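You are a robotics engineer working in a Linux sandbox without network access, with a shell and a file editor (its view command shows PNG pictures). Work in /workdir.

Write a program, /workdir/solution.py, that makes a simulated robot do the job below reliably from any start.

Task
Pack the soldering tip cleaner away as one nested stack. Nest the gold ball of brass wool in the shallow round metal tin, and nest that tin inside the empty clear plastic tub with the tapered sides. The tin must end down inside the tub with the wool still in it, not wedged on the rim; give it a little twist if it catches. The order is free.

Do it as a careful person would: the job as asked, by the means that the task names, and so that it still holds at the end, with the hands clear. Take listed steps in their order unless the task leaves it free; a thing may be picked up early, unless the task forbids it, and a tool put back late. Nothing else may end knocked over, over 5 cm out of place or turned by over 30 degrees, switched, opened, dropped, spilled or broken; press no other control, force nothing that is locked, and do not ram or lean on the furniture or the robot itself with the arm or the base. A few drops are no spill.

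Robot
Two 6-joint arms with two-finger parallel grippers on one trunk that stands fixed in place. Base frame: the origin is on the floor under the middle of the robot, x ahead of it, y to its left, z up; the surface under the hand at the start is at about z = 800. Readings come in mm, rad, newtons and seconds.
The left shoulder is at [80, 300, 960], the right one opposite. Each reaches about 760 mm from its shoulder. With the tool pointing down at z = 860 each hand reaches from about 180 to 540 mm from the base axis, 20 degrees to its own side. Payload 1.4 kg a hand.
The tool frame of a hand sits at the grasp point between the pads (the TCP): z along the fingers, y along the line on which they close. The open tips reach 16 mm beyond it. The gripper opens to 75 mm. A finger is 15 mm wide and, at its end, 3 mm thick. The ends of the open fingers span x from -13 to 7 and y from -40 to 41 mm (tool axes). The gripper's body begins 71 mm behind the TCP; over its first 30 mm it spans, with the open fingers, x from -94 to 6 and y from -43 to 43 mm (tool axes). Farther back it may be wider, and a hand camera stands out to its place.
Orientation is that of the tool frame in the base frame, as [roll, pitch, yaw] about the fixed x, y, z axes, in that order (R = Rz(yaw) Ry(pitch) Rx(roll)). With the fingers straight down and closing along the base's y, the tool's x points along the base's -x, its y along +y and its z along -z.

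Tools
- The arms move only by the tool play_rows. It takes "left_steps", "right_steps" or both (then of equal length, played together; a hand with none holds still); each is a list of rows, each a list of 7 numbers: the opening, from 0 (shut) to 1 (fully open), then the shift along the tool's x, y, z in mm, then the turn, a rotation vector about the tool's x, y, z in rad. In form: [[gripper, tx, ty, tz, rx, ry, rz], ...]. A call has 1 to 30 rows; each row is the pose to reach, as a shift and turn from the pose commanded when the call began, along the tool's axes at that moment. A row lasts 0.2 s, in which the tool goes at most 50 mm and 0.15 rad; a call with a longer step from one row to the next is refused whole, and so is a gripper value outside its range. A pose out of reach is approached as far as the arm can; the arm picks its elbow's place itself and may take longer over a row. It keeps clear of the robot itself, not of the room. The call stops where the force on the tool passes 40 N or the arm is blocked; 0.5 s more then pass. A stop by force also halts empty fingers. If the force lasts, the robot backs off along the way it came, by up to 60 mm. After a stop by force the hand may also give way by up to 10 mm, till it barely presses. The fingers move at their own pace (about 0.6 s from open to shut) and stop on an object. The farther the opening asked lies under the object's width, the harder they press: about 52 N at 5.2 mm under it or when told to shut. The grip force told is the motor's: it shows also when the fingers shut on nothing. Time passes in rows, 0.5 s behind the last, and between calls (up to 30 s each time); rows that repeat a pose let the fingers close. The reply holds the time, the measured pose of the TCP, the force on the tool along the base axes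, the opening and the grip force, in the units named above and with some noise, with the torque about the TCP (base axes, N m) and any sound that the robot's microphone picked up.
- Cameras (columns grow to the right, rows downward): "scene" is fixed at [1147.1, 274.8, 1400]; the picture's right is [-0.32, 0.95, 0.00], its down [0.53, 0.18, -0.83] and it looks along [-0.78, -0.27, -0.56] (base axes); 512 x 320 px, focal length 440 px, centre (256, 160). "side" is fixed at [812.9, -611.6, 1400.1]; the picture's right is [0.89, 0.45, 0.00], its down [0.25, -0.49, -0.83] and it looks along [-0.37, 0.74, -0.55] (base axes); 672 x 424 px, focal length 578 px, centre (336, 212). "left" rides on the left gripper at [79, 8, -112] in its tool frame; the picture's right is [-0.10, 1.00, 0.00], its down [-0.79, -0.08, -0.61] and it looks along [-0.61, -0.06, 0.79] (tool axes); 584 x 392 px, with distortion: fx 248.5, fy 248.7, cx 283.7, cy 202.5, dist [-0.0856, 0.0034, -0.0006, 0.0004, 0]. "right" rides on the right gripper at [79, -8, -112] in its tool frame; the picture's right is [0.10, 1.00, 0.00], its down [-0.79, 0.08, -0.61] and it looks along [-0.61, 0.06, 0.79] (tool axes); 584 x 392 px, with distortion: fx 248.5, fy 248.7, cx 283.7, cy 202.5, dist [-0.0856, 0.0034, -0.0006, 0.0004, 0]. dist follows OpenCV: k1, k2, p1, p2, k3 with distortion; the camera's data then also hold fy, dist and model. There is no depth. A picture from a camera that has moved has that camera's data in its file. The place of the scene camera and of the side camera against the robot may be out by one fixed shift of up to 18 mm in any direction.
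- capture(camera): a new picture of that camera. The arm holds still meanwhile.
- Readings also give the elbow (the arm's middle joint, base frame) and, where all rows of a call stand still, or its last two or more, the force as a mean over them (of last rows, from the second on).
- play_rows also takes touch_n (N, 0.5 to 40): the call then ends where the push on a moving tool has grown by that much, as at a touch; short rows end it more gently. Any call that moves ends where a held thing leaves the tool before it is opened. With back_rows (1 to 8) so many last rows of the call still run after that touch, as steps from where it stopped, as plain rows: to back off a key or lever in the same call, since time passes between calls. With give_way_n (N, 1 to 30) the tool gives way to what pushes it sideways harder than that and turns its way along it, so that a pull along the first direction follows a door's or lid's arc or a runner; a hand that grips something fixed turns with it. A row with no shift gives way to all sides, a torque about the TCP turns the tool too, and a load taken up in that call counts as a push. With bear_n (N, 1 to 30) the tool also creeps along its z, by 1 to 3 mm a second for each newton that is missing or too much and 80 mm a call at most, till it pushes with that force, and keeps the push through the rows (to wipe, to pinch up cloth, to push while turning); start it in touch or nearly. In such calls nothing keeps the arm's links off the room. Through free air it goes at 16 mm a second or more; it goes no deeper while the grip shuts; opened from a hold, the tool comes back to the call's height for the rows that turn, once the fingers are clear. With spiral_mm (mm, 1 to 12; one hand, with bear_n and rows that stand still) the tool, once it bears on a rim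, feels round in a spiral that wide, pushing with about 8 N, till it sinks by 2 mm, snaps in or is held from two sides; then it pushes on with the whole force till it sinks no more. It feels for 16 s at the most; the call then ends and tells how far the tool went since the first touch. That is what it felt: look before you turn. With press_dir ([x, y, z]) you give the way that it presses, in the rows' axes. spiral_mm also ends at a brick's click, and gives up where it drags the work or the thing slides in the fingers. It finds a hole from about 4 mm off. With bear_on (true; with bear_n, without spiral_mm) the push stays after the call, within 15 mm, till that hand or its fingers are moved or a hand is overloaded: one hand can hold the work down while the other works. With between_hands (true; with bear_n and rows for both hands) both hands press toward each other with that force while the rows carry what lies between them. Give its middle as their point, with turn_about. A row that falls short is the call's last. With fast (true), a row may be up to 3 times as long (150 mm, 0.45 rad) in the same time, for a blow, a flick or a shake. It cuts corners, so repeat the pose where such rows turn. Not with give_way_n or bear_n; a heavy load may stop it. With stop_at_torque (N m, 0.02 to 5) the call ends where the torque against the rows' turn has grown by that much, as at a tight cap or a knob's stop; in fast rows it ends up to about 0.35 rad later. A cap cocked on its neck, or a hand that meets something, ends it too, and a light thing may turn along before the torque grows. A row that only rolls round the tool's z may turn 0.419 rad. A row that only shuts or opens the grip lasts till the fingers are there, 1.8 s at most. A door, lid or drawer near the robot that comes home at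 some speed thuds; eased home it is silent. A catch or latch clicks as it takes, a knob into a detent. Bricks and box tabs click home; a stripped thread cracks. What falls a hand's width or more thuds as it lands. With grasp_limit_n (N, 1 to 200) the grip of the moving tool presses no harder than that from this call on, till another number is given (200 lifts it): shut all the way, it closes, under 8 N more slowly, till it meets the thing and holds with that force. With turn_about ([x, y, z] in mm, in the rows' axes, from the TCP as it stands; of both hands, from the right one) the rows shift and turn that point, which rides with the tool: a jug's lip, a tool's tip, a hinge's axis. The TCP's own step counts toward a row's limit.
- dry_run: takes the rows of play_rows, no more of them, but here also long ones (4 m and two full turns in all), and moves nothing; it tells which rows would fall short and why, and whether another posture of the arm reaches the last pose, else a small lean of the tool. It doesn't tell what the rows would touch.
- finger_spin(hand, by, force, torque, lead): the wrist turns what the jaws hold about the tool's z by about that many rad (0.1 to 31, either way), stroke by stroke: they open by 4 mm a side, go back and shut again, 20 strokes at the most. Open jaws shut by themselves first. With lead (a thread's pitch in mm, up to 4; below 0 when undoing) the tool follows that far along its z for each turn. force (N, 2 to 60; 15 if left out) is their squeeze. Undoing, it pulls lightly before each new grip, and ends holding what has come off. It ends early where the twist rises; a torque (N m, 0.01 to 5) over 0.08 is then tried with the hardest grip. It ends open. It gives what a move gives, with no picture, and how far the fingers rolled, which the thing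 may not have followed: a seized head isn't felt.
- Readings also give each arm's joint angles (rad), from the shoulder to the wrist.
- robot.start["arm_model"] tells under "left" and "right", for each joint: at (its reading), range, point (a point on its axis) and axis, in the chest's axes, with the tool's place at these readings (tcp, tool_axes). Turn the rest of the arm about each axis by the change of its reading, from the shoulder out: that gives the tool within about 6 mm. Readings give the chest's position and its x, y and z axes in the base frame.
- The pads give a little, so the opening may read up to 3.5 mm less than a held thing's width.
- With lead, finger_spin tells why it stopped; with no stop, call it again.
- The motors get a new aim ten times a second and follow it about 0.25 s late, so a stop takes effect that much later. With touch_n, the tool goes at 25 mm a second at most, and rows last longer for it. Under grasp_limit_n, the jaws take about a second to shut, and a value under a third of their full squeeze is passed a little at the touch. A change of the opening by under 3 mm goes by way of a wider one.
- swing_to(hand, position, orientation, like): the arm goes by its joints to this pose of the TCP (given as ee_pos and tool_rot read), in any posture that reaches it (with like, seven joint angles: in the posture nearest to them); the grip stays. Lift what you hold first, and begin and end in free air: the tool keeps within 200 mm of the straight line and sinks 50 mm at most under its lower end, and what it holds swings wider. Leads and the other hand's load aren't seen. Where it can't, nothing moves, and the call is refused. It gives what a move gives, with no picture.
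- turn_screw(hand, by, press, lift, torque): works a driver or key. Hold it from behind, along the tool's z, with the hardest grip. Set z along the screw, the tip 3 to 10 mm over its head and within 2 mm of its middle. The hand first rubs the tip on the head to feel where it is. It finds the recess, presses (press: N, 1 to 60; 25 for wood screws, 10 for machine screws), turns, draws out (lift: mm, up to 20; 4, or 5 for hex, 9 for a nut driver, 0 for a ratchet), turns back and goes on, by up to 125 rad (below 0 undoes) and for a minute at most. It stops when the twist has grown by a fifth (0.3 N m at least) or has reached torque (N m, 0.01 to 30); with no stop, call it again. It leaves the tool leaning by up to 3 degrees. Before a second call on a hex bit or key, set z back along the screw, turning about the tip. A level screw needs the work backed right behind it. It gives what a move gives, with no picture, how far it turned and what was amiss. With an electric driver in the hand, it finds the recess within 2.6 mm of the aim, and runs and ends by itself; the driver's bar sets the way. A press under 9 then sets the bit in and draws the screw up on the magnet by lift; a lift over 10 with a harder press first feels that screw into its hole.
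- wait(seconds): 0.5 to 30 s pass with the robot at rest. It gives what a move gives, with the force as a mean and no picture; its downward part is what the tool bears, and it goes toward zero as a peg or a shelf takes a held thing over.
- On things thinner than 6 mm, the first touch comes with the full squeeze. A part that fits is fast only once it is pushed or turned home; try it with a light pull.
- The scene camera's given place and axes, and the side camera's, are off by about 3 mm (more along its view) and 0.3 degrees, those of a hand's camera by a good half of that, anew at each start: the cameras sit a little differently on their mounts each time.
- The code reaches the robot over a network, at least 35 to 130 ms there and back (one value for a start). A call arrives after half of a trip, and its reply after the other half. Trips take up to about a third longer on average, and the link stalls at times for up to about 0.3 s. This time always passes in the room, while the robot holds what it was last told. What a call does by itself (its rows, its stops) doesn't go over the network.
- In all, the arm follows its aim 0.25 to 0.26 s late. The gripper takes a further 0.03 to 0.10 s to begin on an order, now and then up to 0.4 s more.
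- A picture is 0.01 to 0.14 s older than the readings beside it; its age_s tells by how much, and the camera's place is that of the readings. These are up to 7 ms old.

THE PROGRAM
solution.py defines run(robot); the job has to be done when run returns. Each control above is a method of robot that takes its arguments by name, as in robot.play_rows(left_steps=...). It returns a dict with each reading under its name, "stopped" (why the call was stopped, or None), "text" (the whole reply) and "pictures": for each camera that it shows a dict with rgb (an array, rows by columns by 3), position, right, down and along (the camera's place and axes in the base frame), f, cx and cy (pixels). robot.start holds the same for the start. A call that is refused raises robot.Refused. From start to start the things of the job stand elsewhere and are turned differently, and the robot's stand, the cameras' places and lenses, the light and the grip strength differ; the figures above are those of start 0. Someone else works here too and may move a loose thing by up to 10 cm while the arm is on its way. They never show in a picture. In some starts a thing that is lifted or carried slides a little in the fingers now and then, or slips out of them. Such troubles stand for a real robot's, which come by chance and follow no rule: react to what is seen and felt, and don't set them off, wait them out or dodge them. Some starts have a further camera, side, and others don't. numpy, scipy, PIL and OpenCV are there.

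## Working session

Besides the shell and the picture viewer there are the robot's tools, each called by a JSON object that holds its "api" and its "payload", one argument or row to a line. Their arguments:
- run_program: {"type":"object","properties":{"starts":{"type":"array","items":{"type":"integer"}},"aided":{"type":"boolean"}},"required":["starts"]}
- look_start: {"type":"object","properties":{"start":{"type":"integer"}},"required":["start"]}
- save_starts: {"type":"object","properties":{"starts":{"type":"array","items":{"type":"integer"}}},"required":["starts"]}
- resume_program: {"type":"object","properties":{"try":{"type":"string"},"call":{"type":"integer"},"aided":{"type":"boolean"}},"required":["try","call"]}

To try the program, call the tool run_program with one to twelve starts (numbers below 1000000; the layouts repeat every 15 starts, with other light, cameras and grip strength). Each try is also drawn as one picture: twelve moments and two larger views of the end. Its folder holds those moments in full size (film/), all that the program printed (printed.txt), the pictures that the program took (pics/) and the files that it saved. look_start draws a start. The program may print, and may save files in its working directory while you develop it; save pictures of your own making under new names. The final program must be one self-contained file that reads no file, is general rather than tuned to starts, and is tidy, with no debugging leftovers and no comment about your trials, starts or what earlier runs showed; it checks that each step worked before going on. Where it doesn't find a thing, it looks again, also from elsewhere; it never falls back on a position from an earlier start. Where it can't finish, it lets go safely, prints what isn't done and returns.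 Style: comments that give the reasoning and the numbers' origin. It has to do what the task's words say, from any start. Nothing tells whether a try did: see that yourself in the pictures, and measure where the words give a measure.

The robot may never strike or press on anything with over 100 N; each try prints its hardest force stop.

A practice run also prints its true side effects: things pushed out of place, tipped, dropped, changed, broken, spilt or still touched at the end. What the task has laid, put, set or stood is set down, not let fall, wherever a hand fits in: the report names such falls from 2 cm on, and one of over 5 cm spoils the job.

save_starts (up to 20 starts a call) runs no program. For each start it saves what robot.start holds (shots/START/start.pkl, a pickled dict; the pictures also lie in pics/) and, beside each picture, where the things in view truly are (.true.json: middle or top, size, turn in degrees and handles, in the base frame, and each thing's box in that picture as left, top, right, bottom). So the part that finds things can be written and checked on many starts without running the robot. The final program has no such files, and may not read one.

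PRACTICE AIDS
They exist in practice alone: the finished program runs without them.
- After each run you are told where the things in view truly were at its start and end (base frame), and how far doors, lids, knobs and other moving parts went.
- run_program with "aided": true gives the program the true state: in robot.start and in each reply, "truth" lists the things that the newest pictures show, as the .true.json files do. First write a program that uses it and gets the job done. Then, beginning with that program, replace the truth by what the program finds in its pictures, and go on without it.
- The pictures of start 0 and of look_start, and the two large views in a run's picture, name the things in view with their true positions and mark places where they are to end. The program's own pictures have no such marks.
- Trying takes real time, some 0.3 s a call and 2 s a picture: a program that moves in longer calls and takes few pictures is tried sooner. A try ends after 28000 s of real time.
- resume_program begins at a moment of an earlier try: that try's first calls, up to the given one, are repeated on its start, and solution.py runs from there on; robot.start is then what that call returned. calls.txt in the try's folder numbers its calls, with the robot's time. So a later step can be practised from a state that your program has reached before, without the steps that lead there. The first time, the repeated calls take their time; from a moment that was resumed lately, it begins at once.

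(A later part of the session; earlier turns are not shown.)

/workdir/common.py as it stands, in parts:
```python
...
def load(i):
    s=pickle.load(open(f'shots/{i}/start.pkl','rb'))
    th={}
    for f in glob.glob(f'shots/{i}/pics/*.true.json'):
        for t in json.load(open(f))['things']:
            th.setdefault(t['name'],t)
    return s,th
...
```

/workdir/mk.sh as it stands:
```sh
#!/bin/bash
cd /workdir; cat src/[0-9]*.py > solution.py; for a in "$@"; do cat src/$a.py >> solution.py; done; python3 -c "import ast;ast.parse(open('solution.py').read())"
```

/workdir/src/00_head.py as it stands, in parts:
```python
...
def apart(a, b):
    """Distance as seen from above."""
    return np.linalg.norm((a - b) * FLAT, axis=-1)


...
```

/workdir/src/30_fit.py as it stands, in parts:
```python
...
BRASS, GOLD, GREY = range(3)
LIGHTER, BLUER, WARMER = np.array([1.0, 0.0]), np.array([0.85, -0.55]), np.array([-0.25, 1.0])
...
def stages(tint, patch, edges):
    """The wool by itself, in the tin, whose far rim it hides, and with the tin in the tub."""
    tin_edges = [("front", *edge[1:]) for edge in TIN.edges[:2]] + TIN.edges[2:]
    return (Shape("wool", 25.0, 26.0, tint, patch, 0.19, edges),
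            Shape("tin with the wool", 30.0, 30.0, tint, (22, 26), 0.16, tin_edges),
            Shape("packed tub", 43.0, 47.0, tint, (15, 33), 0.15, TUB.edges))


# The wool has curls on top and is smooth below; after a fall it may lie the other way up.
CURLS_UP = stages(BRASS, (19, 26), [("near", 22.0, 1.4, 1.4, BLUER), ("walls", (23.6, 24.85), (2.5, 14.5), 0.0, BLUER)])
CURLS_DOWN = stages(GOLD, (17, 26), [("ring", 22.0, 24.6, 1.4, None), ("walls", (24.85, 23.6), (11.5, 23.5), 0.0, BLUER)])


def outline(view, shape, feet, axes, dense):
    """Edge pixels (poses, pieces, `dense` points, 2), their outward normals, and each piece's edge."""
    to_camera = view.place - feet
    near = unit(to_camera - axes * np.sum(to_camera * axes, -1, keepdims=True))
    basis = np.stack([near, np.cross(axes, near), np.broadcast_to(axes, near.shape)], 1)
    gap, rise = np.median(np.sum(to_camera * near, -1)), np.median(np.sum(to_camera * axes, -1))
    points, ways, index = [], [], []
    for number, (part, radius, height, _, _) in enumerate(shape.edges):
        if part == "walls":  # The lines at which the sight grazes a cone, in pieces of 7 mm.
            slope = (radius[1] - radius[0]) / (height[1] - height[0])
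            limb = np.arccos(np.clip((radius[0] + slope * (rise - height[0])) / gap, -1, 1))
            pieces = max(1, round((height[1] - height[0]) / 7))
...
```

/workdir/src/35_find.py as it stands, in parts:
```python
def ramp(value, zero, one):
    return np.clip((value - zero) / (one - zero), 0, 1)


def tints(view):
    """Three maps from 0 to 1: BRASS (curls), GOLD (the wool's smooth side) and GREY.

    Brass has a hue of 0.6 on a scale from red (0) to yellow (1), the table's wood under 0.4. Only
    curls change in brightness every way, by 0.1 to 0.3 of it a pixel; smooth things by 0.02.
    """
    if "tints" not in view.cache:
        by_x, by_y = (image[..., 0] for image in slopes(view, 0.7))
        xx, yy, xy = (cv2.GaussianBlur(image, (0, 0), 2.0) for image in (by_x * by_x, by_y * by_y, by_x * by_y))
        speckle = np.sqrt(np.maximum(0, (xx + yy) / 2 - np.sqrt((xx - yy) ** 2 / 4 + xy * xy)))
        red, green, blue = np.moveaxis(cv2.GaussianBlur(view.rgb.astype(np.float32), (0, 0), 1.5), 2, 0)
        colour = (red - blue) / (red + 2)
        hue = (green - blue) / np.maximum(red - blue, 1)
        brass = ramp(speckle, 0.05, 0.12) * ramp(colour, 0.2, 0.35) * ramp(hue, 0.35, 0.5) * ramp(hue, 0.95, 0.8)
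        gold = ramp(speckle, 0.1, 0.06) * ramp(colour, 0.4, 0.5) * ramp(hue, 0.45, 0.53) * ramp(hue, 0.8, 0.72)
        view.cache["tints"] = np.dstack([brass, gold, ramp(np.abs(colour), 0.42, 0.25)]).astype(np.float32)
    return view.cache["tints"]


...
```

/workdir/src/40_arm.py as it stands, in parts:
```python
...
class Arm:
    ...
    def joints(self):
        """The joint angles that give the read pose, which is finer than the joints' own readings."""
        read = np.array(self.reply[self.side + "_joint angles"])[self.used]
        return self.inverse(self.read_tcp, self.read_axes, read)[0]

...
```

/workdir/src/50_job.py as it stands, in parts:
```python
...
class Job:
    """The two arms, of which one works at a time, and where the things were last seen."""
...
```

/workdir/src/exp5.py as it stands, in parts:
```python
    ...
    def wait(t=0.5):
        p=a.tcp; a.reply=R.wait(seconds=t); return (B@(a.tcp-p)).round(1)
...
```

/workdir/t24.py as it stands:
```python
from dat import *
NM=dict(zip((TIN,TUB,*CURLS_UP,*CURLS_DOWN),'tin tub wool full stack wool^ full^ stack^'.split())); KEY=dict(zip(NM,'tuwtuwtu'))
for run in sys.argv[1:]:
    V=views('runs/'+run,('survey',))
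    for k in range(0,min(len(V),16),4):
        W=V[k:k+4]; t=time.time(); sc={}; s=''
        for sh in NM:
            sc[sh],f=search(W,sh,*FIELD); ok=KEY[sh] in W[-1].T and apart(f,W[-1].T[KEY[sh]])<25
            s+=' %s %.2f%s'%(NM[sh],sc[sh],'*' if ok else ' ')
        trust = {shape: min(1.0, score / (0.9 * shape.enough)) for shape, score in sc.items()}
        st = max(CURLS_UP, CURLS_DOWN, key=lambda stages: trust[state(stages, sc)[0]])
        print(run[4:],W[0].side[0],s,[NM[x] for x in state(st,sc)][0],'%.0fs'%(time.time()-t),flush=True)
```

```bash
cd /workdir; python3 - <<'E'
p='src/35_find.py'; s=open(p).read()
s=s.replace('''    curls change in brightness every way, by 0.1 to 0.3 of it a pixel; smooth things by 0.02.
''','''    curls change in brightness every way, by 0.1 to 0.3 of it a pixel; smooth things by 0.02.
    Smooth brass mirrors the dim room, so unlike yellow paint it is darker than most of the picture.
''')
s=s.replace('''        view.cache["tints"] = np''','''        gold *= ramp(red / (np.median(red[view.free > 0]) + 1), 1.5, 1.1)
        view.cache["tints"] = np''')
open(p,'w').write(s)
p='src/30_fit.py'; s=open(p).read()
a=s.index('CURLS_UP = '); b=s.index('\n\n\ndef outline')
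s=s[:a]+'''CURLS_UP = stages(BRASS, (19, 26), [
    ("near", 22.0, 1.4, 1.4, BLUER), ("walls", (23.6, 24.85), (2.5, 14.5), 0.0, BLUER)])
CURLS_DOWN = stages(GOLD, (17, 26), [
    ("ring", 22.0, 24.6, 1.4, None), ("walls", (24.85, 23.6), (11.5, 23.5), 0.0, BLUER)])'''+s[b:]
open(p,'w').write(s)
E
cat > mkres.sh <<'E'
#!/bin/bash
# mkres.sh RUN : dev build that can be resumed from a try of that start
cd /workdir; python3 - "$1" <<'P'
import pickle,sys
s=pickle.load(open(f'runs/{sys.argv[1]}/log.pkl','rb'))[0]['reply']
s={k:v for k,v in s.items() if k not in('text',)}
open('src/dev_resume.py','w').write('''
START0=%r
_init=Job.__init__
def _resumed(s,robot):
    robot.start=START0; robot.log[0]['reply']=START0; _init(s,robot); r=robot.wait(seconds=0.5)
    for a in s.arms:
        a.reply=r; a.aim=a.joints(); a.opening=a.width/75
        if apart(a.tcp,a.rest)>60: s.arm=a
Job.__init__=_resumed
'''%s)
P
shift; ./mk.sh dev dev_resume "$@"
E
chmod +x mkres.sh; ./mkres.sh 018_start5; grep -c array src/dev_resume.py; python3 t24.py 018_start5 023_start3 023_start9
```

```text
0
start5 r  tin 0.23* tub 0.13* wool 0.32* full 0.10  stack 0.06  wool^ 0.14  full^ 0.08  stack^ 0.06  wool 12s
start5 l  tin 0.36* tub 0.15* wool 0.28* full 0.10  stack 0.07  wool^ 0.14  full^ 0.06  stack^ 0.04  wool 14s
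start5 r  tin 0.22* tub 0.12* wool 0.07  full 0.05  stack 0.05  wool^ 0.29* full^ 0.09  stack^ 0.05  wool^ 15s
start5 l  tin 0.37* tub 0.14* wool 0.08  full 0.09  stack 0.07  wool^ 0.31* full^ 0.09  stack^ 0.05  wool^ 13s
start3 r  tin 0.30* tub 0.20* wool 0.28* full 0.11  stack 0.07  wool^ 0.16  full^ 0.07  stack^ 0.07  wool 12s
start3 l  tin 0.26* tub 0.09  wool 0.25* full 0.08  stack 0.03  wool^ 0.16  full^ 0.09  stack^ 0.07  wool 15s
start3 r  tin 0.14  tub 0.19* wool 0.18* full 0.19* stack 0.07  wool^ 0.11  full^ 0.05  stack^ 0.07  full 9s
start3 r  tin 0.16  tub 0.20* wool 0.20* full 0.19* stack 0.07  wool^ 0.15  full^ 0.07  stack^ 0.07  full 11s
start9 r  tin 0.25* tub 0.13* wool 0.35* full 0.10  stack 0.05  wool^ 0.13  full^ 0.09  stack^ 0.06  wool 12s
start9 l  tin 0.29* tub 0.20* wool 0.30* full 0.10  stack 0.06  wool^ 0.00  full^ 0.00  stack^ 0.00  wool 9s
```

{"api": "resume_program", "payload": {
  "try": "018_start5",
  "call": 66,
  "aided": true
}}

```text
start 5: the program ran to its end; ended at 672 s after 400 calls; force stops 0; side effects: none; picture: runs/026_start5/film.png
truly, at the start (base frame, mm): brass wool middle [663.0, -47.0, 813.0], turned 5.0 degrees; tip cleaner tin middle [572.0, 135.0, 812.0], turned 83.0 degrees; plastic tub middle [692.0, 173.0, 824.0], turned -137.0 degrees; cleaning brush middle [565.0, -330.0, 817.0], turned -78.0 degrees; rechargeable battery middle [558.0, 376.0, 828.0], turned -15.0 degrees; rechargeable battery middle [560.0, 398.0, 828.0], turned -38.0 degrees; repair form pad middle [579.0, 276.0, 803.0], turned -97.0 degrees; rechargeable battery middle [561.0, 419.0, 828.0], turned -61.0 degrees; terminal block middle [575.0, -190.0, 813.0], turned -97.0 degrees; battery rack middle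 [562.0, 430.0, 808.0], turned -94.0 degrees; rechargeable battery middle [563.0, 441.0, 828.0], turned -84.0 degrees; rechargeable battery middle [564.0, 462.0, 828.0], turned -107.0 degrees; rechargeable battery middle [566.0, 484.0, 828.0], turned -130.0 degrees; lid middle [660.0, -300.0, 847.0], turned -120.0 degrees; flux jar middle [660.0, -300.0, 825.0], turned -120.0 degrees; kitchen scale middle [608.0, -520.0, 809.0], turned 0.0 degrees
truly, at the end (base frame, mm): brass wool middle [692.0, 179.0, 821.0], turned 123.0 degrees; tip cleaner tin middle [691.0, 179.0, 816.0], turned 63.0 degrees; plastic tub middle [692.0, 175.0, 824.0], turned -138.0 degrees; cleaning brush middle [565.0, -330.0, 817.0], turned -78.0 degrees; rechargeable battery middle [558.0, 376.0, 828.0], turned -15.0 degrees; rechargeable battery middle [560.0, 398.0, 828.0], turned -38.0 degrees; cross-head terminal screw middle [573.0, -206.0, 828.0], turned to 0.0 degrees (shut 0.0, open 340.0); repair form pad middle [579.0, 276.0, 803.0], turned -97.0 degrees; rechargeable battery middle [561.0, 419.0, 828.0], turned -61.0 degrees; slotted terminal screw middle [577.0, -174.0, 828.0], turned to 0.0 degrees (shut 0.0, open 340.0); terminal block middle [575.0, -190.0, 813.0], turned -97.0 degrees; rechargeable battery middle [563.0, 441.0, 828.0], turned -84.0 degrees; battery rack middle [562.0, 430.0, 808.0], turned -94.0 degrees; rechargeable battery middle [564.0, 462.0, 828.0], turned -107.0 degrees; lid middle [660.0, -300.0, 847.0], turned -120.0 degrees; rechargeable battery middle [566.0, 484.0, 828.0], turned -130.0 degrees
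truly, parts that move: pouch zip slides from 0 (shut) to 110 (open) mm: 0 at the start, 0 to 0 on the way, 0 at the end; tool pouch lid turns from 0 (shut) to 160 (open) degrees: -0 at the start, -0 to -0 on the way, -0 at the end; slotted terminal screw turns from 0 (shut) to 340 (open) degrees: 0 at the start, 0 to 0 on the way, 0 at the end; cross-head terminal screw turns from 0 (shut) to 340 (open) degrees: 0 at the start, 0 to 0 on the way, 0 at the end; bit case latch turns from 0 (shut) to 75 (open) degrees: 0 at the start, 0 to 0 on the way, 0 at the end; bit case lid turns from 0 (shut) to 150 (open) degrees: -0 at the start, -0 to -0 on the way, -0 at the end
T: the wool has been moved
T: the wool was not down in the tin
T: the wool has been moved
T: the left arm was stopped: stopped in row 12 (left hand): the held thin
The wool is in the tin, and the tin is in the tub.
```

```bash
cd /workdir; grep -v "match\|search" runs/026_start5/notes.txt | cut -c1-150 | awk 'NR<=75'; echo ...;  grep -v "fit \|match\|search\|aimed" runs/026_start5/notes.txt | cut -c1-170 | tail -32
```

```text
9 mount [ 2.1  0.4 -3.7]
19 mount [-1. -3.  1.]
19 STOCK ['wool^', 'tin', 'tub']
21    fit locate tin [ 0.4 -1.1  1.9] [-0.3  0.4] 0.41 1.0
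23    fit locate wool^ [ 4.7 -3.9 -1.5] [0.5 1.4] 0.35 0.99
26    fit pick wool^ [ 56.5  41.1 -10.4] [ 1.9 -0.3] 0.17 0.32
26    fit pick wool^ [  7.7 -10.3  -6.1] [ 1.7 -1.5] 0.37 1.0
26 TROUBLE pick the wool has been moved ool481,2,813/180 tin573,131,812/0 tub692,173,824/0
36 mount [-0.7 -3.1  1.6]
46 mount [ 2.4 -0.1 -3.7]
46 STOCK ['wool^', 'tin', 'tub']
50    fit locate tin [ 1.2 -1.6  2.2] [-1.  -0.3] 0.42 1.0
52    fit locate wool^ [ 2.5 -3.   1.9] [-1.   0.2] 0.38 1.0
55    fit pick wool^ [ 1.  -2.1  2.3] [-0.5 -0.2] 0.36 1.0
57    fit pick wool^ [ 1.  -2.4  2.4] [-0.5 -0.3] 0.36 1.0
64    fit pick wool^ [ 2.1 -2.4  1. ] [-0.5 -0. ] 0.33 1.0
71    fit pick wool^ [ 3.1 -2.7  0.6] [-0.9 -0.3] 0.3 1.0
73    fit pick wool^ [ 3.1 -2.7  1.1] [0.4 1.6] 0.39 1.0
73 PICKED wool^ left tilt 31 skew 0.0 tips up 14.1 fwd 0.6 lat 0.8 w 47.8 ool470,-15,813/179 tin573,131,812/0 tub692,173,824/0
76    fit aim tin [0.4 1.6 3.2] [-0.7 -0.4] 0.36 1.0
81 sunk True [-1.4  0.9 -2.2] ool569,134,846/178 tin573,131,812/0 tub692,173,824/0
82    fit aim tin [0.3 1.2 2.6] [-0.1 -0.5] 0.31 1.0
83 sunk True [ 1.4 -0.6 -0.4] ool572,133,847/178 tin573,131,812/0 tub692,173,824/0
83 aimed tips up 14.1 fwd 0.8 lat 0.8 w 47.5 ool572,133,847/178 tin573,131,812/0 tub692,173,824/0
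95 sunk False [ 0.6 -0.1  1.8] ool572,133,834/178 tin573,132,813/0 tub692,173,824/0
98 RELEASED ool573,131,828/152 tin573,132,812/0 tub692,173,824/0
100    fit locate full^ [ 1.7 -2.1  1.5] [-0.8 -0.4] 0.32 0.58
100 seated False ool573,131,828/152 tin573,132,812/0 tub692,173,824/0
102    fit locate full^ [-0.6 -2.2  2.7] [-0.2 -0.3] 0.33 0.55
130 sunk True [-2.6  0.9  0.9] ool498,74,820/147 tin573,130,812/0 tub692,173,824/0
132 SET DOWN ool487,80,813/180 tin573,130,812/0 tub692,173,824/0
132 TROUBLE work the wool was not down in the tin ool487,80,813/180 tin573,130,812/0 tub692,173,824/0
142 mount [-0.7 -2.9  1.4]
142 STOCK ['wool^', 'tin', 'tub']
144    fit locate tin [ 1.3 -0.9  1.8] [-0.7 -0.4] 0.42 1.0
146    fit locate wool^ [-1.5 -0.4  2.4] [ 0.1 -0.2] 0.36 0.94
149    fit pick wool^ [1.7 3.5 0.4] [ 0.  -0.7] 0.41 0.34
149    fit pick wool^ [-129.5 -129.7    0.9] [0.1 0.4] 0.03 1.0
151    fit locate wool^ [ 1.2 -0.3  0.8] [0.1 0.5] 0.35 0.95
151 TROUBLE pick the wool has been moved ool487,80,813/180 tin573,130,812/0 tub692,173,824/0
161 mount [-0.5 -2.6  1.3]
161 STOCK ['wool^', 'tin', 'tub']
163    fit locate tin [-1.  -1.5  0.8] [-0.1  0. ] 0.4 1.0
165    fit locate wool^ [-1.7 -0.2  0.7] [0.8 0.2] 0.35 0.95
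168    fit pick wool^ [-2.4 -4.3  1.2] [0.4 0.6] 0.38 1.0
170    fit pick wool^ [-2.1 -7.   0.1] [0.5 0.5] 0.38 1.0
177    fit pick wool^ [-1.1 -5.5 -0. ] [0.4 0.6] 0.34 1.0
183    fit pick wool^ [-0.5 -5.  -0. ] [-0.3  0.5] 0.36 1.0
185    fit pick wool^ [-0.5 -4.7 -0.3] [0.5 1.6] 0.43 1.0
185 PICKED wool^ left tilt 32 skew -0.4 tips up 12.5 fwd 0.4 lat 0.2 w 48.5 ool486,78,814/179 tin573,130,812/0 tub692,173,824/0
188    fit aim tin [-1.3 -2.8  3.2] [-0.6  1.3] 0.34 0.98
194 sunk True [-0.4  0.1 -1.9] ool571,131,846/178 tin573,130,812/0 tub692,173,824/0
195    fit aim tin [-1.4 -4.6  0.7] [1.1 1.1] 0.32 1.0
196 sunk True [-0.6  1.   0.3] ool571,131,846/178 tin573,130,812/0 tub692,173,824/0
196 aimed tips up 12.5 fwd 0.5 lat 0.2 w 48.5 ool571,131,846/178 tin573,130,812/0 tub692,173,824/0
205 sunk False [ 1.6 -0.7  4. ] ool574,130,834/178 tin573,130,812/0 tub692,173,824/0
209    fit aim tin [-2.2 -5.4  2.8] [0.  1.3] 0.33 0.97
213 sunk True [-1.1  0.2 -2.2] ool568,132,845/178 tin573,130,812/0 tub692,173,824/0
214    fit aim tin [-1.2 -5.6  1.4] [-0.1  0.5] 0.29 1.0
215 sunk True [-1.   0.2 -0.9] ool569,132,845/178 tin573,130,812/0 tub692,173,824/0
215 aimed tips up 12.5 fwd 0.6 lat 0.2 w 48.5 ool569,132,845/178 tin573,130,812/0 tub692,173,824/0
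228 sunk False [ 1.9 -0.6  1.3] ool572,130,832/177 tin573,130,812/0 tub692,173,824/0
232 RELEASED ool573,130,826/151 tin573,130,812/0 tub692,173,824/0
234    fit locate full^ [-0.3 -1.   0.7] [-0.4 -0.4] 0.32 0.58
234 seated False ool573,130,826/151 tin573,130,812/0 tub692,173,824/0
236    fit locate full^ [-1.6  1.6  1.7] [-0.3 -0.1] 0.33 0.6
253 TROUBLE set_down the left arm was stopped: stopped in row 12 (left hand): the held thing left the tool; the ool490,169,813/0 tin573,132,812/0 tub6
267 sunk True [-3.2  2.3 -1.3] ool490,169,813/0 tin573,132,812/0 tub692,173,824/0
269 SET DOWN ool490,169,813/0 tin573,132,812/0 tub692,173,824/0
279 mount [-0.4 -2.7  1.3]
289 mount [ 2.6 -0.1 -3.8]
289 STOCK ['wool', 'tin', 'tub']
293    fit locate tin [-0.4 -2.3  0.9] [-0.2  0. ] 0.4 1.0
295    fit locate wool [ 0.2 -0.5  0.4] [-0.2 -1.1] 0.34 1.0
298    fit pick wool [-2.1  0.7  3.8] [-1.3 -1.5] 0.3 1.0
...
142 STOCK ['wool^', 'tin', 'tub']
151 TROUBLE pick the wool has been moved ool487,80,813/180 tin573,130,812/0 tub692,173,824/0
161 mount [-0.5 -2.6  1.3]
161 STOCK ['wool^', 'tin', 'tub']
185 PICKED wool^ left tilt 32 skew -0.4 tips up 12.5 fwd 0.4 lat 0.2 w 48.5 ool486,78,814/179 tin573,130,812/0 tub692,173,824/0
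194 sunk True [-0.4  0.1 -1.9] ool571,131,846/178 tin573,130,812/0 tub692,173,824/0
196 sunk True [-0.6  1.   0.3] ool571,131,846/178 tin573,130,812/0 tub692,173,824/0
205 sunk False [ 1.6 -0.7  4. ] ool574,130,834/178 tin573,130,812/0 tub692,173,824/0
213 sunk True [-1.1  0.2 -2.2] ool568,132,845/178 tin573,130,812/0 tub692,173,824/0
215 sunk True [-1.   0.2 -0.9] ool569,132,845/178 tin573,130,812/0 tub692,173,824/0
228 sunk False [ 1.9 -0.6  1.3] ool572,130,832/177 tin573,130,812/0 tub692,173,824/0
232 RELEASED ool573,130,826/151 tin573,130,812/0 tub692,173,824/0
234 seated False ool573,130,826/151 tin573,130,812/0 tub692,173,824/0
253 TROUBLE set_down the left arm was stopped: stopped in row 12 (left hand): the held thing left the tool; the ool490,169,813/0 tin573,132,812/0 tub692,173,824/0
267 sunk True [-3.2  2.3 -1.3] ool490,169,813/0 tin573,132,812/0 tub692,173,824/0
269 SET DOWN ool490,169,813/0 tin573,132,812/0 tub692,173,824/0
279 mount [-0.4 -2.7  1.3]
289 mount [ 2.6 -0.1 -3.8]
289 STOCK ['wool', 'tin', 'tub']
322 PICKED wool left tilt 30 skew -0.0 tips up 13.2 fwd -1.1 lat 0.6 w 49.0 ool489,168,813/0 tin573,132,812/0 tub692,173,824/0
331 sunk True [ 0.4 -0.1 -0.7] ool572,131,846/1 tin573,132,812/0 tub692,173,824/0
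333 sunk True [ 0.3 -0.8 -2.1] ool571,131,845/1 tin573,132,812/0 tub692,173,824/0
338 sunk True [-1.1 -0.1 -2.2] ool570,132,829/3 tin572,132,812/0 tub692,173,824/0
341 RELEASED ool572,132,817/0 tin572,132,812/0 tub692,173,824/0
343 seated True ool572,132,817/0 tin572,132,812/0 tub692,173,824/0
369 PICKED full left tilt 50 skew -0.0 tips up 14.4 fwd 0.1 lat 0.8 w 58.0 ool572,130,817/0 tin571,130,813/0 tub692,173,824/0
381 sunk True [ 0.6  0.5 -5.2] ool695,176,868/1 tin694,175,863/1 tub692,173,824/0
382 sunk True [ 0.6  0.7 -5.3] ool695,176,868/1 tin694,175,863/1 tub692,173,824/0
390 sunk True [-0.9  1.2 -0.5] ool694,177,838/2 tin694,176,834/2 tub692,173,824/0
394 RELEASED ool692,179,821/0 tin691,179,816/0 tub692,175,824/0
396 seated True ool692,179,821/0 tin691,179,816/0 tub692,175,824/0
400 END ool692,179,821/0 tin691,179,816/0 tub692,175,824/0
```

```bash
cd /workdir && ls && wc -l src/*.py && cat mk.sh mkres.sh && cat src/00_head.py src/10_view.py src/20_track.py
```

```text
an1.py
an2.py
an3.py
an4.py
an5.py
ba.py
calib.py
common.py
dat.py
exp_base.py
jl.py
kin.py
lag.py
mk.sh
mkres.sh
n1.pkl
n2.pkl
o1.txt
o2.txt
pairs.py
pics
replay.py
runs
sheet.py
shots
solution.py
src
src_old1
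src_old2
src_old3
start0
steps.py
sv.py
t1.py
t10.py
t11.py
t12.py
t13.py
t14.py
t15.py
t16.py
t17.py
t18.py
t19.py
t2.py
t20.py
t21.py
t22.py
t23.py
t24.py
t25.py
t26.py
t3.py
t4.py
t5.py
t6.py
t7.py
t8.py
t9.py
t_mount.py
v
   62 src/00_head.py
   73 src/10_view.py
   89 src/20_track.py
  159 src/30_fit.py
   98 src/35_find.py
  196 src/40_arm.py
   64 src/45_load.py
  435 src/50_job.py
   67 src/dev.py
   38 src/dev_rec.py
    9 src/dev_resume.py
   52 src/exp1.py
   18 src/exp2.py
   56 src/exp3.py
   68 src/exp4.py
   22 src/exp5.py
   24 src/exp6.py
   37 src/exp7.py
   16 src/exp8.py
 1583 total
#!/bin/bash
cd /workdir; cat src/[0-9]*.py > solution.py; for a in "$@"; do cat src/$a.py >> solution.py; done; python3 -c "import ast;ast.parse(open('solution.py').read())"
#!/bin/bash
# mkres.sh RUN : dev build that can be resumed from a try of that start
cd /workdir; python3 - "$1" <<'P'
import pickle,sys
s=pickle.load(open(f'runs/{sys.argv[1]}/log.pkl','rb'))[0]['reply']
s={k:v for k,v in s.items() if k not in('text',)}
open('src/dev_resume.py','w').write('''
START0=%r
_init=Job.__init__
def _resumed(s,robot):
    robot.start=START0; robot.log[0]['reply']=START0; _init(s,robot); r=robot.wait(seconds=0.5)
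    for a in s.arms:
        a.reply=r; a.aim=a.joints(); a.opening=a.width/75
        if apart(a.tcp,a.rest)>60: s.arm=a
Job.__init__=_resumed
'''%s)
P
shift; ./mk.sh dev dev_resume "$@"
"""Packs the tip cleaner away: the brass wool into the tin, then that tin into the clear tub.

The things stand near the end of the arms' reach and the wool has only 3 mm of room in the tin,
while a hand lies up to 6 degrees from where it is read. So all is done by the hands' cameras:

1. An arm takes four pictures of the table, works out from them how its hand truly sits, and
   finds the things by their colour and their round outlines.
2. It takes a thing across its diameter, the hand leaning outward for reach. It looks again at
   each stage of the way, as anything may have been moved or may have slid in the fingers.
3. It centres the load over the vessel, lowers it as far as the fingers fit in, and lets go.

A step that has not worked raises Trouble. The hand is then emptied safely, the table is surveyed
anew, and the work goes on from the state that is seen.

Lengths are in mm and angles in rad. A thing's "foot" is the middle of its underside.
"""
import cv2
import numpy as np
from scipy.optimize import least_squares
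from scipy.spatial.transform import Rotation

UP = np.array([0.0, 0.0, 1.0])
FLAT = np.array([1.0, 1.0, 0.0])
TABLE = 800.0


class Trouble(Exception):
    """A step has not worked; the job takes stock and goes on from there."""


# ---------------------------------------------------------------------------------------- geometry

def turn(vector):
    """Rotation matrix of a rotation vector."""
    return cv2.Rodrigues(np.asarray(vector, float))[0]


def turn_vector(matrix):
    return Rotation.from_matrix(matrix).as_rotvec()


def unit(v):
    return v / np.linalg.norm(v, axis=-1, keepdims=True)


def apart(a, b):
    """Distance as seen from above."""
    return np.linalg.norm((a - b) * FLAT, axis=-1)


def heading(azimuth):
    return np.array([np.cos(azimuth), np.sin(azimuth), 0.0])


def tool_axes(azimuth, tilt):
    """Tool leaning by `tilt` from straight down toward `azimuth`, fingers closing level."""
    return turn(UP * azimuth) @ turn([0.0, -tilt, 0.0]) @ np.diag([-1.0, 1.0, -1.0])


def grid(*spans):
    """All combinations of the given values, one to a row."""
    return np.stack(np.meshgrid(*spans, indexing="ij"), -1).reshape(-1, len(spans))


# ----------------------------------------------------------------------------------------- cameras

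class View:
    """A picture with its camera's lens and pose. `free` is 0 where the hand or its load hides the scene."""

    # A finger from its end backward, as (z, least x, thickness) in tool axes; its back is at x = 7.
    FINGER = [(16, -4, 3), (0, -20, 5.5), (-12, -32, 7.5), (-25, -45, 12.5), (-50, -70, 24)]

    def __init__(self, picture, tcp, tool):
        """`tcp` and `tool` are the hand's read pose, by which the picture's own pose was reckoned."""
        self.rgb = np.ascontiguousarray(picture["rgb"], np.uint8)
        self.focal = np.array([picture["f"], picture.get("fy") or picture["f"]], float)
        self.centre = np.array([picture["cx"], picture["cy"]], float)
        dist = picture.get("dist")
        self.dist = np.zeros(5) if dist is None else np.array(dist, float)
        self.place = np.array(picture["position"], float)
        axes = np.array([picture["right"], picture["down"], picture["along"]], float).T
        self.axes = Rotation.from_matrix(axes).as_matrix()
        self.read = tcp, tool
        self.seat = tool.T @ (self.place - tcp), tool.T @ self.axes
        self.free = np.ones(self.rgb.shape[:2], np.float32)
        self.cache = {}

    def carry(self, tcp, tool):
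        """Puts the camera where it is with the hand at this pose."""
        self.place, self.axes = tcp + tool @ self.seat[0], tool @ self.seat[1]

    def project(self, points):
        """Pixels of base-frame points."""
        c = (np.asarray(points, float) - self.place) @ self.axes
        depth = np.maximum(c[..., 2], 1e-6)
        # Clipped just outside the picture: farther out the lens polynomial would fold back into it.
        x, y = np.clip(c[..., 0] / depth, -1.6, 1.6), np.clip(c[..., 1] / depth, -1.2, 1.2)
        k1, k2, p1, p2, k3 = self.dist
        r2 = x * x + y * y
        gain = 1 + r2 * (k1 + r2 * (k2 + r2 * k3))
        u = x * gain + 2 * p1 * x * y + p2 * (r2 + 2 * x * x)
        v = y * gain + 2 * p2 * x * y + p1 * (r2 + 2 * y * y)
        return np.stack([u, v], -1) * self.focal + self.centre

    def rays(self, pixels):
        """Unit rays, in the camera's axes, through these pixels."""
        lens = np.array([[self.focal[0], 0, self.centre[0]], [0, self.focal[1], self.centre[1]], [0, 0, 1]])
        flat = cv2.undistortPointsIter(np.asarray(pixels, float).reshape(-1, 1, 2), lens, self.dist,
                                       None, None, (cv2.TERM_CRITERIA_COUNT, 20, 0)).reshape(-1, 2)
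        return unit(np.c_[flat, np.ones(len(flat))])

    def patch(self, pixel, wide, high):
        """The picture's log brightness within so many columns and rows of a pixel."""
        grey = np.log(self.rgb.astype(np.float32).mean(2) + 10)
        return cv2.getRectSubPix(cv2.GaussianBlur(grey, (0, 0), 0.7), (2 * wide + 1, 2 * high + 1), pixel.tolist())

    def hide(self, corners):
        """Marks what lies behind a convex body, with 2 pixels to spare."""
        hull = cv2.convexHull(np.round(self.project(corners)).astype(np.int32))
        cv2.fillConvexPoly(self.free, hull, 0)
        cv2.polylines(self.free, [hull], True, 0, 4)

    def hide_hand(self, tcp, tool, width):
        """Hides both fingers, piece by piece, and the gripper's body, which begins 71 mm behind the TCP."""
        for sign in (-1, 1):
            for ends in zip(self.FINGER, self.FINGER[1:]):
                self.hide([tcp + tool @ [x, sign * (width / 2 + out), z]
                           for z, front, thick in ends for x in (7, front) for out in (0, thick)])
        self.hide(tcp + grid([7, -90], [-70, 70], [-68, -80]) @ tool.T)

    def hide_thing(self, shape, foot, axis):
        side = unit(np.cross(axis, [1.0, 0.0, 0.0]))
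        angle = np.linspace(0, 2 * np.pi, 32)[:, None]
        ring = foot + (shape.radius + 1) * (np.cos(angle) * side + np.sin(angle) * np.cross(axis, side))
        self.hide(np.r_[ring, ring + axis * shape.height])


class Mount:
    """How a hand truly sits against its readings, found from its camera's pictures.

    The read axes are out by up to 6 degrees, nearly the same turn in the tool's frame in every
    posture. That turn acts about the wrist, and the read place is right in the starting pose.
    """

    WRIST = np.array([-43.0, 0.0, -200.0])  # In tool axes, midway between the wrist's two bending joints.

    def __init__(self, first_axes):
        self.first_axes = first_axes
        self.error = np.zeros(3)
        self.known = False

    def offset(self, read_axes, error):
        """True TCP less read TCP."""
        return (read_axes - self.first_axes) @ (self.WRIST - turn(error) @ self.WRIST)

    def true_pose(self, tcp, axes, error=None):
        error = self.error if error is None else error
        return tcp + self.offset(axes, error), axes @ turn(error)

    def read_pose(self, tcp, axes):
        read_axes = axes @ turn(self.error).T
        return tcp - self.offset(read_axes, self.error), read_axes

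    @staticmethod
    def features(view):
        """Rays and descriptors of the scene's corners. The gamma brings out the dark table's grain."""
        grey = cv2.cvtColor(view.rgb, cv2.COLOR_RGB2GRAY)
        grey = (255 * (grey / 255.0) ** 0.7).astype(np.uint8)
        mask = cv2.erode(view.free.astype(np.uint8), np.ones((15, 15)))
        points, words = cv2.SIFT_create(nfeatures=1500, contrastThreshold=0.01).detectAndCompute(grey, mask)
        if len(points) < 10:
            return np.zeros((0, 3)), None
        return view.rays([p.pt for p in points]), words

    @staticmethod
    def match(a, b):
        """Pairs of rays that pass Lowe's ratio test and fit one motion within a pixel (0.004 rad), or None."""
        (rays_a, words_a), (rays_b, words_b) = a, b
        if words_a is None or words_b is None:
            return None
        found = cv2.BFMatcher().knnMatch(words_a, words_b, k=2)
        good = [m for m, n in found if m.distance < 0.75 * n.distance]
        if len(good) < 15:
            return None
        ra, rb = rays_a[[m.queryIdx for m in good]], rays_b[[m.trainIdx for m in good]]
        _, fits = cv2.findEssentialMat(ra[:, :2] / ra[:, 2:], rb[:, :2] / rb[:, 2:], np.eye(3),
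                                       cv2.RANSAC, 0.999, 0.004)
        if fits is None or np.count_nonzero(fits) < 12:
            return None
        return ra[fits.ravel() > 0], rb[fits.ravel() > 0]

    def calibrate(self, views):
        """Fits the error so that the rays to shared features meet, and poses the views by it.

        Each view keeps a small error of its own (1 mm, half a degree) for the joints' play.
        """
        frames = [self.features(view) for view in views]
        pairs = [(i, j, self.match(frames[i], frames[j])) for j in range(len(views)) for i in range(j)]
        pairs = [(i, j, *rays) for i, j, rays in pairs if rays]
        if sum(len(pair[2]) for pair in pairs) < 80:  # Three matches for each of the 27 unknowns.
            raise Trouble("the hand's pictures share too little to calibrate it")

        def residuals(x, soft):
            owns = x[3:].reshape(-1, 6)
            for view, own in zip(views, owns):
                tcp, axes = self.true_pose(*view.read, x[:3])
                view.carry(tcp + own[:3], turn(own[3:]) @ axes)
            out = []
            for i, j, rays_a, rays_b in pairs:
                base = unit(views[j].place - views[i].place)
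                a, b = rays_a @ views[i].axes.T, rays_b @ views[j].axes.T
                na, nb = np.cross(base, a), np.cross(base, b)
                out.append(np.sum(na * b, 1) / np.sqrt(np.sum(na * na + nb * nb, 1) + 1e-9))
            # A true match misses by a third of a pixel (0.0012 rad); the logarithm mutes false ones.
            r = np.concatenate(out) / (0.0012 * soft)
            r = np.sign(r) * np.sqrt(2 * np.log1p(r * r / 2))
            return np.r_[r, (owns / [1.0, 1.0, 1.0, 0.008, 0.008, 0.008]).ravel(), x[:3] / 0.1]

        x = np.r_[self.error, np.zeros(6 * len(views))]
        scale = np.r_[[0.01] * 3, [1.0, 1.0, 1.0, 0.01, 0.01, 0.01] * len(views)]
        for soft in (20.0, 6.0, 2.0, 1.0):  # Lenient at first, while true matches still miss widely.
            x = least_squares(residuals, x, args=(soft,), x_scale=scale, max_nfev=12).x
        residuals(x, 1.0)
        self.error, self.known = x[:3], True
```

```bash
cd /workdir && cat src/30_fit.py src/35_find.py
```

```text
# ---------------------------------------------------------------------------------------- the things

class Shape:
    """A round thing as the colour and the edges that it shows.

    It shows `tint` on a level disc of (radius, height) `patch`. `enough` is the score from which a
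    match is believed: about two thirds of what the thing scores in plain sight.

    An edge is (part, radius, height, bulge, contrast). `part` is a whole "ring", its "front" two
    thirds, its "near" arc or the two side "walls" (radius and height then run from foot to top).
    The outline of a rounded edge lies `bulge` outside its middle line from wherever it is seen.
    `contrast` is the change of (brightness, warmth) on going outward, or None where the
    background decides it.
    """

    def __init__(self, name, radius, height, tint, patch, enough, edges):
        self.name, self.radius, self.height = name, radius, height
        self.tint, self.patch, self.enough, self.edges = tint, patch, enough, edges


BRASS, GOLD, GREY = range(3)
LIGHTER, BLUER, WARMER = np.array([1.0, 0.0]), np.array([0.85, -0.55]), np.array([-0.25, 1.0])

# The measures are the things' own: wool 50 x 26, tin 60 x 25 with a rolled rim, tub 70 to 86 x 47.
# Bare metal and clear plastic are both paler and bluer at their rims than the wooden table.
TIN = Shape("tin", 30.0, 25.0, GREY, (22, 26), 0.22, [
    ("ring", 30.3, 25.1, 0.7, WARMER), ("ring", 29.8, 25.0, -1.3, LIGHTER),
    ("near", 28.3, 0.3, 0.7, None), ("walls", (29.2, 29.9), (3.7, 22.0), 0.0, None)])
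TUB = Shape("tub", 43.0, 47.0, GREY, (32, 26), 0.17, [
    ("ring", 43.8, 44.2, 1.4, -BLUER), ("ring", 43.8, 44.2, -1.4, BLUER),
    ("near", 34.8, 0.0, 1.0, -BLUER), ("walls", (35.5, 41.1), (1.5, 35.0), 0.0, -BLUER)])


def stages(tint, patch, edges):
    """The wool by itself, in the tin, whose far rim it hides, and with the tin in the tub."""
    tin_edges = [("front", *edge[1:]) for edge in TIN.edges[:2]] + TIN.edges[2:]
    return (Shape("wool", 25.0, 26.0, tint, patch, 0.19, edges),
            Shape("tin with the wool", 30.0, 30.0, tint, (22, 26), 0.16, tin_edges),
            Shape("packed tub", 43.0, 47.0, tint, (15, 33), 0.15, TUB.edges))


# The wool has curls on top and is smooth below; after a fall it may lie the other way up.
CURLS_UP = stages(BRASS, (19, 26), [
    ("near", 22.0, 1.4, 1.4, BLUER), ("walls", (23.6, 24.85), (2.5, 14.5), 0.0, BLUER)])
CURLS_DOWN = stages(GOLD, (17, 26), [
    ("ring", 22.0, 24.6, 1.4, None), ("walls", (24.85, 23.6), (11.5, 23.5), 0.0, BLUER)])


def outline(view, shape, feet, axes, dense):
    """Edge pixels (poses, pieces, `dense` points, 2), their outward normals, and each piece's edge."""
    to_camera = view.place - feet
    near = unit(to_camera - axes * np.sum(to_camera * axes, -1, keepdims=True))
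    basis = np.stack([near, np.cross(axes, near), np.broadcast_to(axes, near.shape)], 1)
    gap, rise = np.median(np.sum(to_camera * near, -1)), np.median(np.sum(to_camera * axes, -1))
    points, ways, index = [], [], []
    for number, (part, radius, height, _, _) in enumerate(shape.edges):
        if part == "walls":  # The lines at which the sight grazes a cone, in pieces of 7 mm.
            slope = (radius[1] - radius[0]) / (height[1] - height[0])
            limb = np.arccos(np.clip((radius[0] + slope * (rise - height[0])) / gap, -1, 1))
            pieces = max(1, round((height[1] - height[0]) / 7))
            share = np.tile((np.arange(pieces * dense) + 0.5) / (pieces * dense), 2)
            angle = np.repeat([limb, -limb], pieces * dense)
            r, h = np.interp(share, (0, 1), radius), np.interp(share, (0, 1), height)
            way = np.c_[slope * np.cos(angle), slope * np.sin(angle), np.ones_like(angle)] * np.sign(angle)[:, None]
        else:  # Arcs, in pieces of about 20 degrees.
            near_arc = np.arccos(min(0.9, radius / gap)) - 0.1
            span, pieces = {"ring": (np.pi, 16), "front": (2.0, 12), "near": (near_arc, 7)}[part]
            angle = span * ((np.arange(pieces * dense) + 0.5) / (pieces * dense) * 2 - 1)
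            r, h = radius, np.full(len(angle), height)
            way = np.c_[-np.sin(angle), np.cos(angle), 0 * angle]
        points.append(np.c_[r * np.cos(angle), r * np.sin(angle), h])
        ways.append(way)
        index += [number] * (len(angle) // dense)
    points, ways = ((np.concatenate(a) @ basis).reshape(len(feet), -1, dense, 3) for a in (points, ways))
    points += feet[:, None, None]
    outward = unit(np.cross(points - view.place, ways))
    points += outward * np.array([edge[3] for edge in shape.edges])[index, None, None]
    pixels = view.project(points)
    way = unit(view.project(points + ways) - pixels + 1e-9)
    return pixels, np.stack([-way[..., 1], way[..., 0]], -1), np.array(index)


def sample(image, pixels):
    """The image's channels at these pixels; 0 outside it."""
    flat = pixels.astype(np.float32).reshape(pixels.shape[0], -1, 2)
    return cv2.remap(image, flat, None, cv2.INTER_LINEAR).reshape(pixels.shape[:-1] + (-1,))


def slopes(view, blur):
    """The picture's gradients in (brightness, warmth, greenness), relative to the local light."""
    if blur not in view.cache:
        mix = np.array([[1 / 3, 1 / 3, 1 / 3], [0.8, 0.0, -0.8], [-0.6, 1.2, -0.6]], np.float32)
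        image = cv2.GaussianBlur(view.rgb.astype(np.float32) @ mix.T, (0, 0), blur)
        light = cv2.GaussianBlur(image[..., 0], (0, 0), 12)[..., None] + 10
        view.cache[blur] = [cv2.Sobel(image, -1, *d, ksize=1) * (0.5 + blur / 2) / light for d in ((1, 0), (0, 1))]
    return view.cache[blur]


def evidence(view, shape, feet, axes, blur, dense):
    """How well each piece of outline is borne out, and whether it is in sight: (poses, pieces).

    A change across a piece counts for it; a change along it, as in curls or clutter, counts against.
    The root lets many faint pieces, as of the clear tub, outweigh one glint.
    """
    pixels, normals, index = outline(view, shape, feet, axes, dense)
    by_x, by_y = (sample(image, pixels) for image in slopes(view, blur))
    step = np.mean(by_x * normals[..., :1] + by_y * normals[..., 1:], 2)
    size = np.linalg.norm(step, axis=-1)
    for number, edge in enumerate(shape.edges):
        if edge[4] is not None:
            size[:, index == number] = np.maximum(0, step[:, index == number, :2] @ edge[4])
    speckle = np.mean(np.abs(by_x[..., 0] * normals[..., 1] - by_y[..., 0] * normals[..., 0]), 2)
    return np.sqrt(size / (1 + (speckle / 0.08) ** 2) + 0.01) - 0.1, sample(view.free, pixels)[..., 0].min(2) > 0.9


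def fit(view, shape, foot, axis=UP, reach=12.0, depth=None):
    """Best pose within `reach` of a guess (`depth` along the sight): foot, axis and mean evidence.

    The five unknowns, three shifts and two leans, are scaled so that one step of each moves the
    outline by a pixel. The known size of the thing gives its distance.
    """
    sight = unit(foot + axis * shape.height / 2 - view.place)
    side = unit(np.cross(sight, axis))
    ahead = np.cross(axis, side)
    pixel = np.linalg.norm(foot - view.place) / view.focal[0]
    deep = pixel * np.linalg.norm(foot - view.place) / shape.radius
    shifts = np.array([side * pixel, np.cross(side, sight) * pixel, sight * deep])
    depth = depth or reach
    slack = np.array([pixel / reach, pixel / reach, deep / depth])
    leans = np.array([side, ahead]) * pixel / shape.radius

    def poses(x):
        axes = unit(axis + x[:, 3:] @ leans)
        return foot + x[:, :3] @ shifts + (axis - axes) * shape.height / 2, axes

    def best(x, blur, dense, wide=False):
        worth, seen = evidence(view, shape, *poses(x), blur, dense)
        if wide:  # A hidden piece counts as a middling one, so that hiding is neither sought nor shunned.
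            worth = np.where(seen, worth, 0.15).mean(1)
        else:
            seen = seen[len(x) // 2]
            worth = worth @ seen / max(seen.sum(), len(seen) / 3)
        # A light pull toward the guess settles near ties; a calibrated hand leaves 0.03 rad of lean.
        cost = np.sum((x[:, 3:] @ leans / 0.03) ** 2, 1) + np.sum((x[:, :3] * slack) ** 2, 1) / 2
        k = np.argmax(worth - 0.004 * cost)
        return x[k], worth[k]

    def steps(limit, step):
        return np.arange(-np.ceil(limit / step), np.ceil(limit / step) + 0.5) * step

    across = steps(reach / pixel, 1.5)
    x, _ = best(grid(across, across, steps(depth / deep, 1.2), [0], [0]), 1.2, 3, True)
    x, worth = best(x + grid(*[steps(1.5, 0.5)] * 3, [0], [0]), 0.7, 5)
    for step in (0.8, 0.5, 0.3, 0.3, 0.15, 0.08, 0.04):
        x, worth = best(x + grid(*[[-step, 0, step]] * 5), 0.7, 6)
    feet, axes = poses(x[None])
    return feet[0], axes[0], worth


def ramp(value, zero, one):
    return np.clip((value - zero) / (one - zero), 0, 1)


def tints(view):
    """Three maps from 0 to 1: BRASS (curls), GOLD (the wool's smooth side) and GREY.

    Brass has a hue of 0.6 on a scale from red (0) to yellow (1), the table's wood under 0.4. Only
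    curls change in brightness every way, by 0.1 to 0.3 of it a pixel; smooth things by 0.02.
    Smooth brass mirrors the dim room, so unlike yellow paint it is darker than most of the picture.
    """
    if "tints" not in view.cache:
        by_x, by_y = (image[..., 0] for image in slopes(view, 0.7))
        xx, yy, xy = (cv2.GaussianBlur(image, (0, 0), 2.0) for image in (by_x * by_x, by_y * by_y, by_x * by_y))
        speckle = np.sqrt(np.maximum(0, (xx + yy) / 2 - np.sqrt((xx - yy) ** 2 / 4 + xy * xy)))
        red, green, blue = np.moveaxis(cv2.GaussianBlur(view.rgb.astype(np.float32), (0, 0), 1.5), 2, 0)
        colour = (red - blue) / (red + 2)
        hue = (green - blue) / np.maximum(red - blue, 1)
        brass = ramp(speckle, 0.05, 0.12) * ramp(colour, 0.2, 0.35) * ramp(hue, 0.35, 0.5) * ramp(hue, 0.95, 0.8)
        gold = ramp(speckle, 0.1, 0.06) * ramp(colour, 0.4, 0.5) * ramp(hue, 0.45, 0.53) * ramp(hue, 0.8, 0.72)
        gold *= ramp(red / (np.median(red[view.free > 0]) + 1), 1.5, 1.1)
        view.cache["tints"] = np.dstack([brass, gold, ramp(np.abs(colour), 0.42, 0.25)]).astype(np.float32)
    return view.cache["tints"]


def tint_share(view, points, tint, unseen=0.0):
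    """Mean tint of each set of points (sets, n, 3); what is short of a third in sight counts as `unseen`."""
    pixels = view.project(points)
    seen = sample(view.free, pixels)[..., 0]
    short = np.maximum(0, seen.shape[1] / 3 - seen.sum(1))
    return (np.sum(sample(tints(view), pixels)[..., tint] * seen, 1) + unseen * short) / (seen.sum(1) + short)


def disc(radius, across=7):
    spots = grid(np.linspace(-1, 1, across), np.linspace(-1, 1, across), [0])
    return spots[np.sum(spots * spots, 1) <= 1] * radius


def likeness(view, shape, feet, unseen=0.0):
    """From 0.3 to 1: how well the colour inside the outline suits the thing."""
    radius, height = shape.patch
    return 0.3 + 0.7 * tint_share(view, feet[:, None] + disc(radius) + UP * height, shape.tint, unseen)


def search(views, shape, middle, span):
    """The likeliest place of a thing on the table within `span` of `middle`: score and foot.

    The grid's 2.5 mm are two pixels from 300 mm off; the views may disagree by one step of it.
    Edges are weighed only where over a third of the colour is right, and in lots, to save time.
    """
    xs, ys = (np.arange(m - s, m + s, 2.5) for m, s in zip(middle, span))
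    feet = grid(xs, ys, middle[2:])
    like = np.mean([np.concatenate([likeness(view, shape, part) for part in np.array_split(feet, 4)])
                    for view in views], 0)
    likely = np.flatnonzero(like > 0.55)
    edges = np.zeros((len(views), len(xs), len(ys)), np.float32)
    for view, chart in zip(views, edges):
        for first in range(0, len(likely), 2000):
            part = likely[first:first + 2000]
            worth, seen = evidence(view, shape, feet[part], UP[None], 1.2, 3)
            chart.flat[part] = np.sum(worth * seen, 1) / np.maximum(seen.sum(1), 0.6 * seen.shape[1])
    score = np.mean([cv2.dilate(chart, np.ones((3, 3))) for chart in edges], 0).ravel() * like
    return score.max(), feet[score.argmax()]


def spot(view, shape, guess, reach):
    """Foot of a thing within `reach` of the guess, or else within the 100 mm that it may have been moved."""
    for wide in (False, True):
        start = search([view], shape, guess, (120, 120))[1] if wide else guess
        foot, _, worth = fit(view, shape, start, reach=reach)
        if worth * likeness(view, shape, foot[None], 1.0)[0] > shape.enough and abs(foot[2] - guess[2]) < reach:
            return foot
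    return None


def wool_seated(view, shape, foot):
    """Whether the wool lies level in the tin; stuck aslant it stands 15 mm higher or more.

    Then the sight lines that pass 11 mm over the far half of a seated wool end in wool too.
    """
    away = np.arctan2(*(foot - view.place)[1::-1])
    sectors = np.array([[heading(away + angle) for angle in np.linspace(a, a + 1.0, 9)] for a in (-1.5, -0.5, 0.5)])
    above = tint_share(view, foot + 20 * sectors + UP * (shape.patch[1] + 11), shape.tint).max()
    return above < 0.65 and likeness(view, shape, foot[None])[0] > 0.6


def bareness(views, feet):
    """How plain the table is within an open hand's 55 mm of each foot: the colour's largest departure, negated."""
    odd = []
    for view in views:
        pixels = view.project(feet[:, None] + disc(55, across=28))
        colours = np.log(sample(view.rgb.astype(np.float32), pixels) + 10)
        departure = np.linalg.norm(colours - np.median(colours, 1, keepdims=True), axis=2)
        seen = sample(view.free, pixels)[..., 0] > 0.9
        odd.append(np.where(seen.mean(1) > 0.8, np.percentile(departure * seen, 98, axis=1), np.inf))
    return -np.min(odd, 0)
```

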